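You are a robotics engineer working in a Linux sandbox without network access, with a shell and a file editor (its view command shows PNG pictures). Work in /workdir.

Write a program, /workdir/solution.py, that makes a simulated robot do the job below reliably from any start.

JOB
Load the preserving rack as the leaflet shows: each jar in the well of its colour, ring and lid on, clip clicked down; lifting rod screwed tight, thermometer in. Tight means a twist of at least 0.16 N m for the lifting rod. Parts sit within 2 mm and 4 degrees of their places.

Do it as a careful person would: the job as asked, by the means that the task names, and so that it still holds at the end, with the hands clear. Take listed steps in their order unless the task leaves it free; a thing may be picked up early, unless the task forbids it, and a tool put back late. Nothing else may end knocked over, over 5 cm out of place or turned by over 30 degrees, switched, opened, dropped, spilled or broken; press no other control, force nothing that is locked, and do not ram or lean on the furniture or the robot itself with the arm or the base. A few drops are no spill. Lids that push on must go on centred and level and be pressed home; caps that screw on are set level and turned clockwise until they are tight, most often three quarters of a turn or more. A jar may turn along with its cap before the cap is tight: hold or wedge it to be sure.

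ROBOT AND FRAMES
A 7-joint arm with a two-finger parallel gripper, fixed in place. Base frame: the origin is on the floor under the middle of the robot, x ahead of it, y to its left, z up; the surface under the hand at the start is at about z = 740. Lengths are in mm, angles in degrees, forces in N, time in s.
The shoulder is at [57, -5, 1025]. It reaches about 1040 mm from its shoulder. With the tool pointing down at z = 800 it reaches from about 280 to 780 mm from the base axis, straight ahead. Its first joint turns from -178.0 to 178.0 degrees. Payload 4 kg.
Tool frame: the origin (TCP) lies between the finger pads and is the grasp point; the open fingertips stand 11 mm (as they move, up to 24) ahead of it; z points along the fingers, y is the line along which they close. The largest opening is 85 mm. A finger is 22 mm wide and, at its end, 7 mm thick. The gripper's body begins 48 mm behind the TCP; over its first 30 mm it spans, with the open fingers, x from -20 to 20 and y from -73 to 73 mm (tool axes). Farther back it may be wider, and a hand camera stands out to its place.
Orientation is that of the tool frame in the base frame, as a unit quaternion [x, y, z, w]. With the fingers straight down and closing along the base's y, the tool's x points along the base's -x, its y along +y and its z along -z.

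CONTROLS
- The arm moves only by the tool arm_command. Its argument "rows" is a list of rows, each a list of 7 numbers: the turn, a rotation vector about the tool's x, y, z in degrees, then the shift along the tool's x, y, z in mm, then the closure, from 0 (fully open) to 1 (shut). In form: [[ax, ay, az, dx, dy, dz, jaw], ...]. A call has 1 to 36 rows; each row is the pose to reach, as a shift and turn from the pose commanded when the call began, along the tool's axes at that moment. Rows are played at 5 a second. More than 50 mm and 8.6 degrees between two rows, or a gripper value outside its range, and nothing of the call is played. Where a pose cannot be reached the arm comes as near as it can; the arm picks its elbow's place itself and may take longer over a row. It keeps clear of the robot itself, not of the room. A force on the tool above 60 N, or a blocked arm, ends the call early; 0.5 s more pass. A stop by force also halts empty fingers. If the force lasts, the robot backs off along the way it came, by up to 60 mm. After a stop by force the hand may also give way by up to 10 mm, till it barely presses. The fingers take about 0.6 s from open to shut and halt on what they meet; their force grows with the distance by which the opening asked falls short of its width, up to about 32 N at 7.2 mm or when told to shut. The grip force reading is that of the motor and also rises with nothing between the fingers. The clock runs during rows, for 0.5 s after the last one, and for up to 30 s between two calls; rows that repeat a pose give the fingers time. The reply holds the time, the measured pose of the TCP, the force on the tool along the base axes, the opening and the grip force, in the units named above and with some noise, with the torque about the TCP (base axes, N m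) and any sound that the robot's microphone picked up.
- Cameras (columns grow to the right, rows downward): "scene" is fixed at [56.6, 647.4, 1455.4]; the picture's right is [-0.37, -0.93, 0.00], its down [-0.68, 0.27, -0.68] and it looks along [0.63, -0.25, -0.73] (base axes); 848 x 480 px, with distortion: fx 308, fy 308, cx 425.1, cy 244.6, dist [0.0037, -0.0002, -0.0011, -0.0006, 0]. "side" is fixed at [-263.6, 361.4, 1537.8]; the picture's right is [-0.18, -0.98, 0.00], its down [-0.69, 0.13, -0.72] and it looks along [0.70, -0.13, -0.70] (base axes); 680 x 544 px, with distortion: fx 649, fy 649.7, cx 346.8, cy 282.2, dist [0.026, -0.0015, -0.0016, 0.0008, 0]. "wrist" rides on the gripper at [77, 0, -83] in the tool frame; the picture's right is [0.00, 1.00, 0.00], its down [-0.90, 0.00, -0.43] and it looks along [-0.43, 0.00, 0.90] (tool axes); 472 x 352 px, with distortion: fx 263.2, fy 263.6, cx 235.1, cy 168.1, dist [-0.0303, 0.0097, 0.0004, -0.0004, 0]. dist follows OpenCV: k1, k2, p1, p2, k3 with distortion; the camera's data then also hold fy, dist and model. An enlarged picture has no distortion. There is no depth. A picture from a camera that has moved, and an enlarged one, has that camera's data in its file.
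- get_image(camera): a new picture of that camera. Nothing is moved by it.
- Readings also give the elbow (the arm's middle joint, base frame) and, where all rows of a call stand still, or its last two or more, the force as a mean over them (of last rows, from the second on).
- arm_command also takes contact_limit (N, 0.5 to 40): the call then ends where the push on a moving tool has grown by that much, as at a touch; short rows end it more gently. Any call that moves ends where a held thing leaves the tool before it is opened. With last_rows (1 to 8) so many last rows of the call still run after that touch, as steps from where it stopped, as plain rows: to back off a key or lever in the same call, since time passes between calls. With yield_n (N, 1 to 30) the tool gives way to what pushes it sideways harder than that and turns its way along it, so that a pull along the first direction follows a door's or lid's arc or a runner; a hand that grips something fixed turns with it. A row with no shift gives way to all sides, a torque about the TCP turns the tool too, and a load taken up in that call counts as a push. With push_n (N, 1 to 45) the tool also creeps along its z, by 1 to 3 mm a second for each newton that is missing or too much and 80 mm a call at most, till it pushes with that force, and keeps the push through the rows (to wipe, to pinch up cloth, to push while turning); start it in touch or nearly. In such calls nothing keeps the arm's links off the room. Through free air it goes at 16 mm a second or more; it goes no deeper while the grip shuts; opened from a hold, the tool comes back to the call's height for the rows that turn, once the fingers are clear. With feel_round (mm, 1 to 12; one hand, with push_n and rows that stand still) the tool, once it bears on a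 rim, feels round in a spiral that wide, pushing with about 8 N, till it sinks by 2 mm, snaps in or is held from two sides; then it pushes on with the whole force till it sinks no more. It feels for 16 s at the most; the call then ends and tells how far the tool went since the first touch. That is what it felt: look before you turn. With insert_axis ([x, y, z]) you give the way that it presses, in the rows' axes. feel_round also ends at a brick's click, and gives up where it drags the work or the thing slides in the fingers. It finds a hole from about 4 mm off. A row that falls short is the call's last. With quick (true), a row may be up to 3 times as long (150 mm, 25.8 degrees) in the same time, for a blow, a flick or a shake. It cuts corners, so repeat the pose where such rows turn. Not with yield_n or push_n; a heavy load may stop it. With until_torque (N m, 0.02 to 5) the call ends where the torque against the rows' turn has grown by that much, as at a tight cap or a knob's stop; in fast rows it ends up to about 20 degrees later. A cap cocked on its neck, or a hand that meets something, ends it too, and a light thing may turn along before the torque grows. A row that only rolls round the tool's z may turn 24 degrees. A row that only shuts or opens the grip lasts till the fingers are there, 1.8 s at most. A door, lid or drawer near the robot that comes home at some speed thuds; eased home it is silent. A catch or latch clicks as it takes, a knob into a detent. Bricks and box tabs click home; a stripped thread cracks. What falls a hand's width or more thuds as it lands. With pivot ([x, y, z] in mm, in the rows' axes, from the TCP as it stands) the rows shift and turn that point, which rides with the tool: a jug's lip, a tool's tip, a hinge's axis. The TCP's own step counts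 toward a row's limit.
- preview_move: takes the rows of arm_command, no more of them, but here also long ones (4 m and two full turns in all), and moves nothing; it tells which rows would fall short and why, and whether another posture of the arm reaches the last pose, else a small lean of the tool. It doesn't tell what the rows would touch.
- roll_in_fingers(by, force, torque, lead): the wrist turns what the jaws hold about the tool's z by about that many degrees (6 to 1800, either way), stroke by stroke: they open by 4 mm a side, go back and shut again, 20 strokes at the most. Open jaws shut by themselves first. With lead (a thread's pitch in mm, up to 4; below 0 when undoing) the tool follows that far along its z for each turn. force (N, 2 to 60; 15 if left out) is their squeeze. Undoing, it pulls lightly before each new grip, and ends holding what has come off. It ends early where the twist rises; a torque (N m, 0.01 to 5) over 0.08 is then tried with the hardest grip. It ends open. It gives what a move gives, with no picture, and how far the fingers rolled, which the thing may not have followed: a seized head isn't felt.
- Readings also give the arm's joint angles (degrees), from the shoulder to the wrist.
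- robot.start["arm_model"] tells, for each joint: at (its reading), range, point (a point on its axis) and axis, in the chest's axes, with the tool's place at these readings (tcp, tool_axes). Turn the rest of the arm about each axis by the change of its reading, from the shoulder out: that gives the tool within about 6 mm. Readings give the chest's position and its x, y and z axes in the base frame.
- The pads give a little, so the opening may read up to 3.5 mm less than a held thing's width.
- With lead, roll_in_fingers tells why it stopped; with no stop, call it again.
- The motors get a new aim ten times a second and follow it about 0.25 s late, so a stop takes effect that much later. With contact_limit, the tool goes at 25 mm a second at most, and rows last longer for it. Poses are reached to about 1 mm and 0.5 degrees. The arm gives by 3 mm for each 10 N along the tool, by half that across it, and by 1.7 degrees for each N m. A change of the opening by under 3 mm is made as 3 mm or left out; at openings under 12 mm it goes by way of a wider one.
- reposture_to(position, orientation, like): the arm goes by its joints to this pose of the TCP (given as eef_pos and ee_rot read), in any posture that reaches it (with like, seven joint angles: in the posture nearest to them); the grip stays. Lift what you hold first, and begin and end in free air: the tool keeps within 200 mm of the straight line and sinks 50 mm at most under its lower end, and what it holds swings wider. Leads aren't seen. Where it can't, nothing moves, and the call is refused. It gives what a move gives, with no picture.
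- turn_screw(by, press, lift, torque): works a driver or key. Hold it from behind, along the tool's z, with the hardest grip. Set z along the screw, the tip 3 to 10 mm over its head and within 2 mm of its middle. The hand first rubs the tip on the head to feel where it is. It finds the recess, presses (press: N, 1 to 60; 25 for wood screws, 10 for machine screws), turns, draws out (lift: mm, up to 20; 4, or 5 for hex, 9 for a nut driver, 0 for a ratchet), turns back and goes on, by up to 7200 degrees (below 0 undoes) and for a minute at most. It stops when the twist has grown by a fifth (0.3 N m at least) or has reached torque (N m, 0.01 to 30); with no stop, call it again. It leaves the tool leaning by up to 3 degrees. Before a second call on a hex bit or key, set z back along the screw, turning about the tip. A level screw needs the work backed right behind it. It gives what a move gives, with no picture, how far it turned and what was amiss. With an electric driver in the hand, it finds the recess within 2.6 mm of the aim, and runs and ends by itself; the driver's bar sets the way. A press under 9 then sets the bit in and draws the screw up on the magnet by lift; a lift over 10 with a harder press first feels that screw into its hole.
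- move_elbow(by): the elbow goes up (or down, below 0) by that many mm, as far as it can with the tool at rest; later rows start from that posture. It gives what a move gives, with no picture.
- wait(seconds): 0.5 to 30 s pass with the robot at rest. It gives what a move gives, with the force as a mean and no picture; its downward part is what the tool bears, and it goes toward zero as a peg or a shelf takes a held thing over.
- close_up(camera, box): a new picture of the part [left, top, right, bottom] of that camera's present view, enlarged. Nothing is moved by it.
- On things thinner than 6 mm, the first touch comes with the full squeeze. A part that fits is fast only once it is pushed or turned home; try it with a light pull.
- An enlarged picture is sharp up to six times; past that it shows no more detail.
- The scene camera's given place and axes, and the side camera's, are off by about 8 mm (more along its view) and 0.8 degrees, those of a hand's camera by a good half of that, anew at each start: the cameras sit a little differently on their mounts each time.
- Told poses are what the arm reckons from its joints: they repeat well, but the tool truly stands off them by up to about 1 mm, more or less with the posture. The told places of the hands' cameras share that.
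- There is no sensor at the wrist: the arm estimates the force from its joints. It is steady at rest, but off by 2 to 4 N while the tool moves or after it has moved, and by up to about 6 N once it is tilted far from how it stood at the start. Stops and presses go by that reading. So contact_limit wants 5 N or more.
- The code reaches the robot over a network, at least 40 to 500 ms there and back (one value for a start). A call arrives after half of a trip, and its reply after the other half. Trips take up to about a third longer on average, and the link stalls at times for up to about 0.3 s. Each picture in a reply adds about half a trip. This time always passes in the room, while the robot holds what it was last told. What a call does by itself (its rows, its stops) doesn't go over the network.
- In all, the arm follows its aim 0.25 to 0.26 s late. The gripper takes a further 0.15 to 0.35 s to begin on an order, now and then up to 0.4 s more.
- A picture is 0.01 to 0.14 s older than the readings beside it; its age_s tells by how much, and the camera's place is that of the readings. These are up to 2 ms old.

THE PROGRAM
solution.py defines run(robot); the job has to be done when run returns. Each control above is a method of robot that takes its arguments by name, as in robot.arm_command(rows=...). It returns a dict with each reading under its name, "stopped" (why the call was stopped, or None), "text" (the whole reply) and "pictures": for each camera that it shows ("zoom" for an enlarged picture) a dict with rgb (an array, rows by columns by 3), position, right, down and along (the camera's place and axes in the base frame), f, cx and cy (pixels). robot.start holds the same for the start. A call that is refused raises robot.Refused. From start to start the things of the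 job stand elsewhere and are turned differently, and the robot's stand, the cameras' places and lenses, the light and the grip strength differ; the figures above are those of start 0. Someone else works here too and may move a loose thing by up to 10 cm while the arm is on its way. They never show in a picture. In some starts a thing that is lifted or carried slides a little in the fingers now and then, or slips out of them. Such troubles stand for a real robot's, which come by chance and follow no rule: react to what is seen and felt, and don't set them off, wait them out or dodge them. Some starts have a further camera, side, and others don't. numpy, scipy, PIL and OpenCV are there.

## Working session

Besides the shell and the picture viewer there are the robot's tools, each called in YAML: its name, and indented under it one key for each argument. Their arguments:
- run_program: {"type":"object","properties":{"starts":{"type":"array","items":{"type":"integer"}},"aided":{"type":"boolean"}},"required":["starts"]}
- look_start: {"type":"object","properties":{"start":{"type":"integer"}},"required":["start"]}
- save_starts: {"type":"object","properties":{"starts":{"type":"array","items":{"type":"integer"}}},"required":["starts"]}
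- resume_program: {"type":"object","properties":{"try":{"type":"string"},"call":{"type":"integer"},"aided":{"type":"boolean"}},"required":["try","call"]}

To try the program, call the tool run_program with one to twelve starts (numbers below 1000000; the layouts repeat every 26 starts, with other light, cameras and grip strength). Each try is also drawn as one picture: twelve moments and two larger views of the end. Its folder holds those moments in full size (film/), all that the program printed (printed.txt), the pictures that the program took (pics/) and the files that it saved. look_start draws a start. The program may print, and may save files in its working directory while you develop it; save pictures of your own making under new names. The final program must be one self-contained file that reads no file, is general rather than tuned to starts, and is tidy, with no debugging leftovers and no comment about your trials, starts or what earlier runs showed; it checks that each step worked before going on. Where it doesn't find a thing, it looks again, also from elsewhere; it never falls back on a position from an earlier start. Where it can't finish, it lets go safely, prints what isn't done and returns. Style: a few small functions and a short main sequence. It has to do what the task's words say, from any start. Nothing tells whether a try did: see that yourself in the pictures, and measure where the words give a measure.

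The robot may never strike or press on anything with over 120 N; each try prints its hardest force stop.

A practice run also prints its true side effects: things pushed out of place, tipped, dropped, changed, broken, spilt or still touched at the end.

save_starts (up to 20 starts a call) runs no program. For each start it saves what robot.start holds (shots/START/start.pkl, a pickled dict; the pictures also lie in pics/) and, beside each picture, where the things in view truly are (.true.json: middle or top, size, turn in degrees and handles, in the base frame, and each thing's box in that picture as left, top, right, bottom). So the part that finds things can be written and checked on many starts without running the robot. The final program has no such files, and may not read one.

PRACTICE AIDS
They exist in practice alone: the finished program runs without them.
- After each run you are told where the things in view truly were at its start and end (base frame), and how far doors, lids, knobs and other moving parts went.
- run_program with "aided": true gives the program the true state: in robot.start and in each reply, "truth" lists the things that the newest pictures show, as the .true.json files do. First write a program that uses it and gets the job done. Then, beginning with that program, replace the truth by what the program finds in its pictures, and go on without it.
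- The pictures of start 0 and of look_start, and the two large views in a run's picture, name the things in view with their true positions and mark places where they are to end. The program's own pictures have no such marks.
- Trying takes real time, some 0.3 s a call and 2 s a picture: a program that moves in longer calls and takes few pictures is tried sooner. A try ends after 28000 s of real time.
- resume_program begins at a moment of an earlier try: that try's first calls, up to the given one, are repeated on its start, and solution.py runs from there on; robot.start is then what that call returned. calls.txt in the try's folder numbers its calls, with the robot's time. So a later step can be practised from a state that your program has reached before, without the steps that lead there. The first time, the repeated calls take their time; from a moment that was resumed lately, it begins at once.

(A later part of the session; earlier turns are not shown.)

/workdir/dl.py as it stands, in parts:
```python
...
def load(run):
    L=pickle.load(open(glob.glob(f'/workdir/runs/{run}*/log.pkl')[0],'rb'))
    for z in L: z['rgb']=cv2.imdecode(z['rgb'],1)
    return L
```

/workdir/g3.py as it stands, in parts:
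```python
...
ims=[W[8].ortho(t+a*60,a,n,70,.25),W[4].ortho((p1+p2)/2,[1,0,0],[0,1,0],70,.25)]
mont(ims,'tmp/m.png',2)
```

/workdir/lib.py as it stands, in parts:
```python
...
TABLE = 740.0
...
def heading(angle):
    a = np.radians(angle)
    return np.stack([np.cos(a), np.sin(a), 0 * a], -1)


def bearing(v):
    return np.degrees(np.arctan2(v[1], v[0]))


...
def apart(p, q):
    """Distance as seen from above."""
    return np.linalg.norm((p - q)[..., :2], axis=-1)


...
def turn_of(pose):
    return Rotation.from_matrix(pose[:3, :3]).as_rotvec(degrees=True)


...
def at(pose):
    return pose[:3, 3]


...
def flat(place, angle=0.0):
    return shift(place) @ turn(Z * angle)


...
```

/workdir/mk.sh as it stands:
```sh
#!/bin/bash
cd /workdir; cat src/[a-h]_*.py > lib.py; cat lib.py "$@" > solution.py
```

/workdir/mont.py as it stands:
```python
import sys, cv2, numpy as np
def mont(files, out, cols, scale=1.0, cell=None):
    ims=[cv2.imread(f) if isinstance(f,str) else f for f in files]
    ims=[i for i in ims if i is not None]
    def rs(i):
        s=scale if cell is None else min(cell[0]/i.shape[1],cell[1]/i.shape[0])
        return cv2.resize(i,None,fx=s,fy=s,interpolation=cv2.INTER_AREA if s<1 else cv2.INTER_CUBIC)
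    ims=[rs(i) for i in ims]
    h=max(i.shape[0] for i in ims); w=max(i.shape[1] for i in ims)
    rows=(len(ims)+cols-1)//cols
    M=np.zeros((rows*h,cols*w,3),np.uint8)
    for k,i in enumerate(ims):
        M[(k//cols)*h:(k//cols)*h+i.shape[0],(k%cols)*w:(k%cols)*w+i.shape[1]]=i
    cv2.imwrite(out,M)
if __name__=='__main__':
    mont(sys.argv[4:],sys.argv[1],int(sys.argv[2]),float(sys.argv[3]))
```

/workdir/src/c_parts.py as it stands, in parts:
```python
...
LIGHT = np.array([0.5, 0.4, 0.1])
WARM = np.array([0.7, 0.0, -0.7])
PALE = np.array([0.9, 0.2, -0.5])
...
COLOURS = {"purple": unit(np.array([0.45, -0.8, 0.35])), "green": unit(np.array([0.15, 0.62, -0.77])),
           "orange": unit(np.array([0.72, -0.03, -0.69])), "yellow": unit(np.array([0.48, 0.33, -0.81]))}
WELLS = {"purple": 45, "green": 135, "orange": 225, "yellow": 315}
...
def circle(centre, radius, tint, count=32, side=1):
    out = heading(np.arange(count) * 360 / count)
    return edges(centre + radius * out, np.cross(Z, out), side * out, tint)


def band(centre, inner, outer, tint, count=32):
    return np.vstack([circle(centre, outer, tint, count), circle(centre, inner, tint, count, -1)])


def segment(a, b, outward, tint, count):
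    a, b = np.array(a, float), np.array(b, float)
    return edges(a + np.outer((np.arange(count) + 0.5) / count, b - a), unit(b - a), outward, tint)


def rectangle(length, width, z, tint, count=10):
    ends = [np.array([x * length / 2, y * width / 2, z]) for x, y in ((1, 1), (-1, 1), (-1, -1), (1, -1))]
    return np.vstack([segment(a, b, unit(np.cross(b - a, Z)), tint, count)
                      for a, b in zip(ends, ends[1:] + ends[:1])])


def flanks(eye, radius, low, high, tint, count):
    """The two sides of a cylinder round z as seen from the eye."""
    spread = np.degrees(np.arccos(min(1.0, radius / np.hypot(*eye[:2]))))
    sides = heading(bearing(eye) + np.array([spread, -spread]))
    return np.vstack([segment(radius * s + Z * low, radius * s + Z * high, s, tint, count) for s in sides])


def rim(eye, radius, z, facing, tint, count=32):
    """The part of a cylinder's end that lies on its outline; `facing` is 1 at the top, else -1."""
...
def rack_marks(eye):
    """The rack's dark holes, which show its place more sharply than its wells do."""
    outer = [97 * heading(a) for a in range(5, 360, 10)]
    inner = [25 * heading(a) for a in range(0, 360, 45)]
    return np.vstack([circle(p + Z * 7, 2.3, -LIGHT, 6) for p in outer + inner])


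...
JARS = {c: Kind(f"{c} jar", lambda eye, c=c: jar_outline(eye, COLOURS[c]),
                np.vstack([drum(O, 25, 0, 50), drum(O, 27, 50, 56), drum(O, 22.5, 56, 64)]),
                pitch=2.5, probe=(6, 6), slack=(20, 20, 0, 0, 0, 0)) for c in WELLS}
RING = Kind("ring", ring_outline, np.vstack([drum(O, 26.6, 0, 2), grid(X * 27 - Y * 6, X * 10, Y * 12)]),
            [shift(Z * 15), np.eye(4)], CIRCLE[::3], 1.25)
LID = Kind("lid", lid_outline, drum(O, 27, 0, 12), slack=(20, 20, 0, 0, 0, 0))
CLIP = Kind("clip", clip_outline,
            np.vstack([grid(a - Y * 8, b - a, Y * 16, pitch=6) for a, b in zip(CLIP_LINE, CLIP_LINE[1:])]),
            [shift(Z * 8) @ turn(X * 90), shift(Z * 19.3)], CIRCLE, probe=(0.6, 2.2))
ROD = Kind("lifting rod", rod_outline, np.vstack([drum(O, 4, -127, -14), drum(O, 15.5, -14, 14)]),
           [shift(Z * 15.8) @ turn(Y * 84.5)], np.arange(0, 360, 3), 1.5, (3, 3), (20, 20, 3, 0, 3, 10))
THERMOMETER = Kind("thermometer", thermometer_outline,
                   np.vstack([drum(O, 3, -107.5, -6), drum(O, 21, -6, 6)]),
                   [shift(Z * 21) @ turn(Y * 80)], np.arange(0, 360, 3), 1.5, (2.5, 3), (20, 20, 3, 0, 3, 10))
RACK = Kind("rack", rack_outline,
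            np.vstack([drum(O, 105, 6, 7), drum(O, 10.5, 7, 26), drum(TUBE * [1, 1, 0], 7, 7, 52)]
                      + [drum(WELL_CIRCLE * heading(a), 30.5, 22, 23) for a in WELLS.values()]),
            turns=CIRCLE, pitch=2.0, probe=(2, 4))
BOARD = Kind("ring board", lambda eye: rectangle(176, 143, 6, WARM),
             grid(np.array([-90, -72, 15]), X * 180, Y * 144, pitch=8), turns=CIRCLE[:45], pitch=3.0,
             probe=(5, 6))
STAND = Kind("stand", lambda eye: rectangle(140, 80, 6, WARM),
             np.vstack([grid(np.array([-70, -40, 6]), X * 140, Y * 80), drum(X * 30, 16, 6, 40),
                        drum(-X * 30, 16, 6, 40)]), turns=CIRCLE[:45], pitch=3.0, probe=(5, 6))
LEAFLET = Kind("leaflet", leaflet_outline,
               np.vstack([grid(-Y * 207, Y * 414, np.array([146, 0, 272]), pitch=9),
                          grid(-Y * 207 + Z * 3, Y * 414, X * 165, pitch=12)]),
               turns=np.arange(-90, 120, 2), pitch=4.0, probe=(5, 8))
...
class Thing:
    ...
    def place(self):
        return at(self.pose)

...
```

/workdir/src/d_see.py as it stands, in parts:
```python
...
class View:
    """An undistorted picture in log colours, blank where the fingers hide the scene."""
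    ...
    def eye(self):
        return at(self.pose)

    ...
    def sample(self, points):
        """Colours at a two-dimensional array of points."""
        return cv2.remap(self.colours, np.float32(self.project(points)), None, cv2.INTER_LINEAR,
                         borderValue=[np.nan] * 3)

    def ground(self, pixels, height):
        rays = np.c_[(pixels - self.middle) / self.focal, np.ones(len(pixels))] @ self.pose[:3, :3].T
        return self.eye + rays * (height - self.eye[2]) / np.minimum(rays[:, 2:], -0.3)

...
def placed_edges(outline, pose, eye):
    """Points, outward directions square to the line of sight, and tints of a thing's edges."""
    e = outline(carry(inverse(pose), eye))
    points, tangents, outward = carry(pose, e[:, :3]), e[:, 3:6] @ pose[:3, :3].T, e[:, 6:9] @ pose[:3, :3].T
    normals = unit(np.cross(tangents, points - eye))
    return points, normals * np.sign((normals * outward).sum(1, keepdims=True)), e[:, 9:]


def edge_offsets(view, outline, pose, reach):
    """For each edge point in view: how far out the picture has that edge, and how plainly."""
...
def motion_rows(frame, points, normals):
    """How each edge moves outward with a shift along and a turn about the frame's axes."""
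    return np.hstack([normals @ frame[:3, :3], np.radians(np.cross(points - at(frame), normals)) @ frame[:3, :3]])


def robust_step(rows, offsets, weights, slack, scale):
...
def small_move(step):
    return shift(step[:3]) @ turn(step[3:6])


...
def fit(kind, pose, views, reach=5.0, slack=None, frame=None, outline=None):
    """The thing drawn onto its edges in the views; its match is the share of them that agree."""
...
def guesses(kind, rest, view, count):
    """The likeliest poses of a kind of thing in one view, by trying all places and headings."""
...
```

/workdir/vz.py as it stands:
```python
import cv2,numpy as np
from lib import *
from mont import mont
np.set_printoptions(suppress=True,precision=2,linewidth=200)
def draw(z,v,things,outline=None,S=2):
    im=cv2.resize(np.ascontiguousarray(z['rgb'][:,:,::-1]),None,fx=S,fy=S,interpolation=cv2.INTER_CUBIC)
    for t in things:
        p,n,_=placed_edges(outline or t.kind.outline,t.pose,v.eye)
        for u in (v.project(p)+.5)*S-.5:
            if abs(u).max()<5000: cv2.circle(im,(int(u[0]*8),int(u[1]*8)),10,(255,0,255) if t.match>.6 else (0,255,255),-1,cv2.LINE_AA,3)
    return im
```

```bash
cd /workdir; cat >> src/d_see.py <<'E'


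def calibrate(rack, views):
    """The true seat of the hand camera, as a correction, and the rack's pose along with it."""
    pose, correction = rack.pose, np.eye(4)
    slack = np.array([10, 10, 0.5, 0, 0, 3, 5, 5, 5, 1, 1, 1])
    for outline, reach in [(rack_outline, r) for r in (10, 10, 6, 3, 2)] + [(rack_marks, 1.2)] * 3:
        found, rows = [edge_offsets(v, outline, pose, reach) for v in views], []
        for view, (points, normals, *_) in zip(views, found):
            rows.append(np.hstack([motion_rows(pose, points, normals), -motion_rows(view.pose, points, normals)]))
        _, _, offsets, plain, _ = map(np.concatenate, zip(*found))
        step = robust_step(np.vstack(rows), offsets, plain, slack, reach / 3)
        pose, correction = pose @ small_move(step), correction @ small_move(step[6:])
        for view in views:
            view.pose = view.told @ correction
    return correction, Thing(RACK, pose, np.mean(abs(offsets[plain > 0.5]) < 0.6))


def table_outline(views):
    """The convex outline of the blue table top."""
    points = []
    for view in views:
        blue = cv2.erode(np.uint8(view.colours @ WARM < -0.14), np.ones((7, 7)))
        points.append(view.ground(np.argwhere(blue[::4, ::4])[:, ::-1] * 4, TABLE)[:, :2])
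    return cv2.convexHull(np.float32(np.vstack(points)))


def depth_in(outline, place):
    return cv2.pointPolygonTest(outline, (float(place[0]), float(place[1])), True)


def seeing(views, place):
    return [v for v in views if np.isfinite(v.sample(place[None, None])).all()]


def locate(kind, views, allowed, count):
    """Things of a kind in the views at places that are allowed, the best first."""
    hints = [g for view in views for rest in kind.rests for g in guesses(kind, rest, view, count + 2)]
    tried, found = [], []
    for _, pose in sorted(hints, key=lambda g: -g[0]):
        if len(tried) < 10 * count + 10 and allowed(at(pose)) and all(abs(pose - p).max() > 0.2 and (
                apart(at(pose), at(p)) > 6 or abs(pose - p)[:3, :3].max() > 0.2) for p in tried):
            tried.append(pose)
            found.append(fit(kind, pose, seeing(views, at(pose)) or views, 2 * kind.pitch + 3))
    things = []
    for thing in sorted(found, key=lambda t: -t.match):
        if all(apart(thing.place, t.place) > 25 for t in things):
            things.append(thing)
    return things
E
./mk.sh /dev/null; cat > t1.py <<'E'
from vz import *; from dl import *; import time
L=load('017'); V=[View(z,z['tool'],z['width'],np.eye(4)) for z in L]
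sub=lambda n:[v for v,z in zip(V,L) if z['name']==n]
hull=table_outline(sub('wide')); on=lambda p:depth_in(hull,p)>-10
rack=locate(RACK,sub('wide'),on,1); print([(t.place,t.match) for t in rack])
C,rack=calibrate(rack[0],sub('cal')); print(at(C),turn_of(C),rack.place,bearing(rack.pose[:3,0]),rack.match)
for v in sub('cal'):
    o=edge_offsets(v,rack_marks,rack.pose,1.2); print(np.median(o[2]).round(2),np.median(abs(o[2]-np.median(o[2]))).round(2),end=' | ')
print()
for v in V: v.pose=v.told@C
T=sub('tile'); hull=table_outline(T+sub('wide')); on=lambda p:depth_in(hull,p)>-10 and apart(p,rack.place)>105
al=[]
for k,n in ((LEAFLET,1),(BOARD,1),(STAND,1),*[(j,1) for j in JARS.values()],(RING,4),(LID,4),(CLIP,4),(ROD,1),(THERMOMETER,1)):
    t=time.time(); f=locate(k,T+(sub('wide') if k is LEAFLET else []),on,n); print(k.name,[(*x.place.round(1).tolist(),round(float(x.match),2)) for x in f[:n+2]],round(time.time()-t,1)); al+=f[:n]
mont([draw(L[i],V[i],al,S=1.5) for i in (17,18,26,25)],'tmp/m.png',2)
E
python t1.py
```

```text
[(array([435.7 , 192.22, 740.  ]), np.float64(0.7208125961020934))]
[-4.   -2.15 -1.3 ] [ 0.11  0.43 -0.68] [436.85 192.6  739.12] 136.0406982512693 0.5855130784708249
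-0.03 0.55 | -0.03 0.64 | -0.0 0.58 | 0.0 0.56 | -0.14 0.63 | -0.0 0.37 | 
leaflet [(986.2, -213.9, 740.0, 0.92), (949.8, -249.9, 740.0, 0.83), (930.3, -269.3, 740.0, 0.81)] 1.5
ring board [(388.9, 482.6, 740.0, 0.6), (424.4, 470.0, 740.0, 0.45), (615.1, 525.6, 740.0, 0.44)] 0.6
stand [(845.0, 152.6, 740.0, 0.79), (354.2, 515.7, 740.0, 0.58), (442.3, 443.3, 740.0, 0.54)] 0.7
purple jar [(598.6, 318.0, 740.0, 0.38), (394.3, 546.9, 740.0, 0.29), (511.7, 364.2, 740.0, 0.23)] 0.1
green jar [(191.8, 492.1, 740.0, 0.64), (511.2, 361.3, 740.0, 0.47), (234.1, 345.9, 740.0, 0.46)] 0.2
orange jar [(191.2, 491.8, 740.0, 0.6), (510.3, 362.1, 740.0, 0.5), (233.7, 346.3, 740.0, 0.45)] 0.2
yellow jar [(191.2, 491.8, 740.0, 0.62), (510.6, 361.6, 740.0, 0.49), (233.8, 346.3, 740.0, 0.46)] 0.2
ring [(398.2, 419.0, 755.0, 0.9), (331.5, 487.0, 755.0, 0.87), (459.5, 479.4, 755.0, 0.86), (392.9, 546.8, 755.0, 0.8), (836.4, 557.7, 740.0, 0.21)] 2.9
lid [(632.7, 224.9, 740.0, 0.87), (557.8, -19.6, 740.0, 0.87), (625.3, -79.1, 740.0, 0.85), (737.9, 27.7, 740.0, 0.83), (395.1, 414.9, 740.0, 0.31), (531.2, 80.7, 740.0, 0.29)] 0.5
clip [(850.9, 11.1, 748.0, 0.54), (726.5, -149.6, 748.0, 0.54), (529.8, 74.5, 748.0, 0.52), (604.1, 36.1, 748.0, 0.52), (125.1, 323.3, 759.3, 0.49), (167.9, 280.6, 759.3, 0.48)] 10.3
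lifting rod [(721.7, 127.1, 756.3, 0.88), (619.0, 94.7, 749.9, 0.54), (935.7, 168.4, 754.2, 0.51)] 4.0
thermometer [(949.1, 157.8, 758.6, 0.85), (297.4, 503.5, 758.1, 0.59), (375.7, 580.5, 762.0, 0.54)] 4.6
```

View /workdir/tmp/m.png

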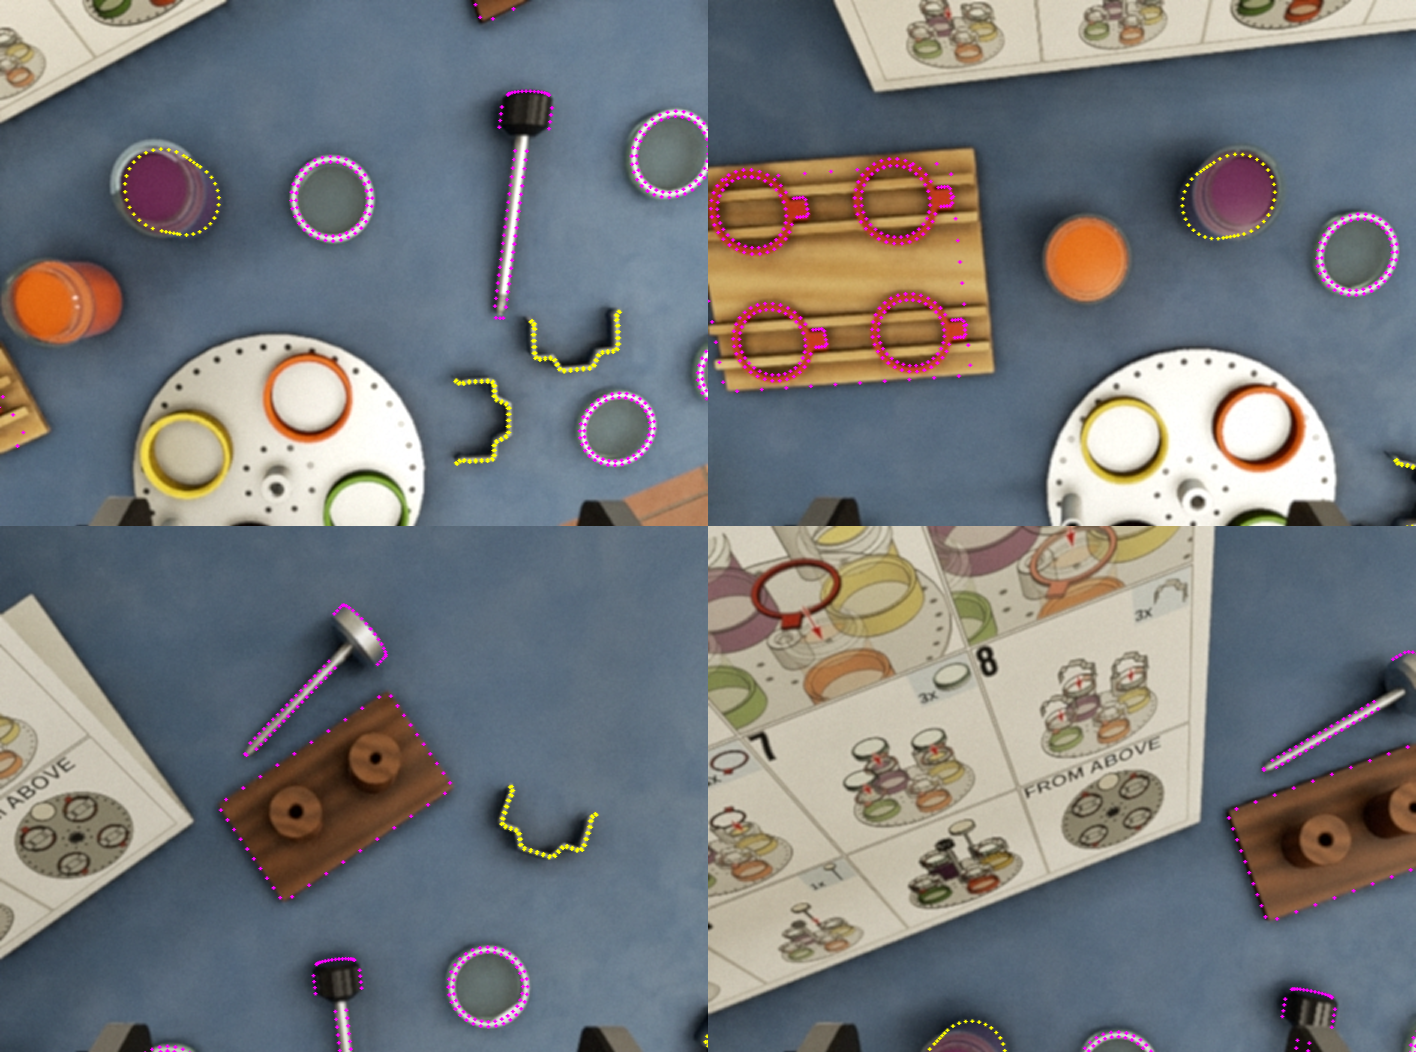

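```bash
cd /workdir; sed -i 's/for a in range(5, 360, 10)/for a in range(0, 360, 10)/' src/c_parts.py; ./mk.sh /dev/null; cat > t2.py <<'E'
from vz import *; from dl import *; import time, pickle
L=load('017'); V=[View(z,z['tool'],z['width'],np.eye(4)) for z in L]
sub=lambda n:[v for v,z in zip(V,L) if z['name']==n]
hull=table_outline(sub('wide')); on=lambda p:depth_in(hull,p)>-10
rack=locate(RACK,sub('wide'),on,1)
C,rack=calibrate(rack[0],sub('cal')); print(at(C),turn_of(C),rack.place,bearing(rack.pose[:3,0]),rack.match)
for v in sub('cal'):
    o=edge_offsets(v,rack_marks,rack.pose,1.2); print(np.median(o[2]).round(2),np.median(abs(o[2]-np.median(o[2]))).round(2),end=' | ')
print()
for v in V: v.pose=v.told@C
T=sub('tile')
def dims(make,d0,pose,views,slack,reaches=(8,5,3,2,1.5,1.5)):
    d=np.array(d0,float)
    for r in reaches:
        R=[];O_=[];W=[]
        for v in views:
            p,n,o,w,_=edge_offsets(v,lambda e:make(e,*d),pose,r); pa=placed_edges(lambda e:make(e,*d),pose,v.eye)[0]
            idx=[np.argmin(np.linalg.norm(pa-q,axis=1)) for q in p]; J=[]
            for k in range(len(d)):
                dd=d.copy(); dd[k]+=1e-4; pb=placed_edges(lambda e:make(e,*dd),pose,v.eye)[0]; J.append(((pb-pa)[idx]*n).sum(1)*1e4 if len(p) else [])
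            R.append(np.c_[motion_rows(pose,p,n),np.array(J).T.reshape(len(p),len(d))]); O_.append(o); W.append(w)
        R,O_,W=np.vstack(R),np.concatenate(O_),np.concatenate(W)
        s=robust_step(R,O_,W,np.r_[slack,[5]*len(d)],r/3); pose=pose@small_move(s); d+=s[6:]
    return d,at(pose),np.median(abs(R@s-O_)),np.median(W)
if __name__=='__main__':
  print('board',dims(lambda e,l,w,z:rectangle(l,w,z,WARM),[190,155,6],flat([399,478,740],134),T,[20,20,0,0,0,5],(12,12,8,4,2,2)))
  print('stand',dims(lambda e,l,w,z:rectangle(l,w,z,WARM),[140,80,6],flat([845,152,740],134),T,[20,20,0,0,0,5],(12,12,8,4,2,2)))
  def jo(e,t,r,lo,hi):
    P=[rim(e,r,hi,1,t),rim(e,r,lo,-1,t)]
    if np.hypot(*e[:2]) > 0.15*abs(e[2])+24: P.append(flanks(e,r,lo,hi,t,5))
    return np.vstack(P)
  for c,p in (('purple',(598.6,318)),('orange',(511,361)),('green',(234,346)),('yellow',(191,492))):
    print(c,dims(lambda e,*d:jo(e,COLOURS[c],*d),[23.5,3,45],flat([*p,740]),T,[20,20,0,0,0,0]),[ (lambda x:x-x.mean())(v.sample(np.array([[[*p,785]]]))[0,0]) for v in seeing(T,np.array([*p,785]))][:2])
  print('table',[(lambda x:x-x.mean())(v.sample(np.array([[[680,120,740]]]))[0,0]) for v in seeing(T,np.array([680,120,740]))][:2])
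  print('wells',dims(lambda e,R,a,b,z:np.vstack([band(R*heading(WELLS[c])+Z*z,a,b,COLOURS[c],12) for c in WELLS]),[66.5,26.5,30.5,23],rack.pose,sub('cal'),[0]*6,(2,2,2)))
  print('dots',dims(lambda e,R,r,a:np.vstack([circle(p+Z*7,a,-LIGHT,6) for p in [R*heading(a) for a in range(0,360,10)]+[r*heading(a) for a in range(0,360,45)]]),[97,25,2.3],rack.pose,sub('cal'),[0]*6,(1.2,)*3))
  print('tube',dims(lambda e,x,y,z,r:circle(np.array([x,y,z]),r,-LIGHT),[88,0,52,3.5],rack.pose,sub('cal'),[0]*6,(2,1.2,1.2)))
  print('boss',dims(lambda e,x,y,z,r:circle(np.array([x,y,z]),r,-LIGHT),[0,0,26,4.5],rack.pose,sub('cal'),[0]*6,(2,1.2,1.2)))
  print('leaf',dims(lambda e,w,b:np.vstack([segment((0,-w,2),(0,w,2),-X,PALE,30)]+[segment((0,s*w,2),(b,s*w,272),Y*s,PALE,20) for s in (1,-1)]),[205,145],flat([665,385,740],46),T,[20,20,0,0,0,5],(20,20,12,8,4,2,2)))
E
python t2.py
```

```text
[-4.04 -2.09  0.22] [ 0.21  0.43 -0.62] [436.95 192.69 738.86] 135.90152268258748 0.7671232876712328
-0.34 0.17 | -0.23 0.23 | -0.29 0.23 | -0.2 0.34 | -0.26 0.26 | -0.22 0.23 | 
board (array([193.38, 152.95,   2.59]), array([398.83, 479.79, 740.  ]), np.float64(0.1726011211656875), np.float64(1.0))
stand (array([140.74,  81.64,   2.77]), array([846.13, 152.85, 740.  ]), np.float64(0.25867244308431037), np.float64(1.0))
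purple (array([24.23,  2.21, 44.9 ]), array([598.34, 318.13, 740.  ]), np.float64(0.4208988813687674), np.float64(0.5352077261818321)) [array([ 0.33, -0.41,  0.08], dtype=float32), array([ 0.29, -0.35,  0.06], dtype=float32)]
orange (array([25.5 ,  3.12, 43.46]), array([511.65, 360.96, 740.  ]), np.float64(0.19250476054302626), np.float64(1.0)) [array([ 0.87,  0.16, -1.04], dtype=float32), array([ 0.71,  0.12, -0.83], dtype=float32)]
green (array([25.2 ,  4.25, 42.17]), array([233.32, 346.09, 740.  ]), np.float64(0.29313773257108), np.float64(1.0)) [array([ 0.17,  0.39, -0.56], dtype=float32), array([ 0.2 ,  0.45, -0.65], dtype=float32)]
yellow (array([25.53,  2.18, 44.45]), array([190.75, 494.18, 740.  ]), np.float64(0.291650354936858), np.float64(1.0)) [array([ 0.41,  0.31, -0.72], dtype=float32), array([ 0.35,  0.25, -0.6 ], dtype=float32)]
table [array([ 0.03,  0.02, -0.05], dtype=float32), array([-0.15,  0.01,  0.14], dtype=float32)]
wells (array([66.65, 25.45, 31.03, 18.45]), array([436.95, 192.69, 738.86]), np.float64(0.542427058072795), np.float64(1.0))
dots (array([97.21, 25.03,  1.95]), array([436.95, 192.69, 738.86]), np.float64(0.24096048827151997), np.float64(1.0))
tube (array([88.12,  0.12, 48.44,  3.17]), array([436.95, 192.69, 738.86]), np.float64(0.12768018741751186), np.float64(1.0))
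boss (array([-0.61,  0.36, 24.93,  4.73]), array([436.95, 192.69, 738.86]), np.float64(0.3361710289006399), np.float64(1.0))
leaf (array([211.18, 154.33]), array([657.42, 389.11, 740.  ]), np.float64(0.28638940566638305), np.float64(1.0))
```

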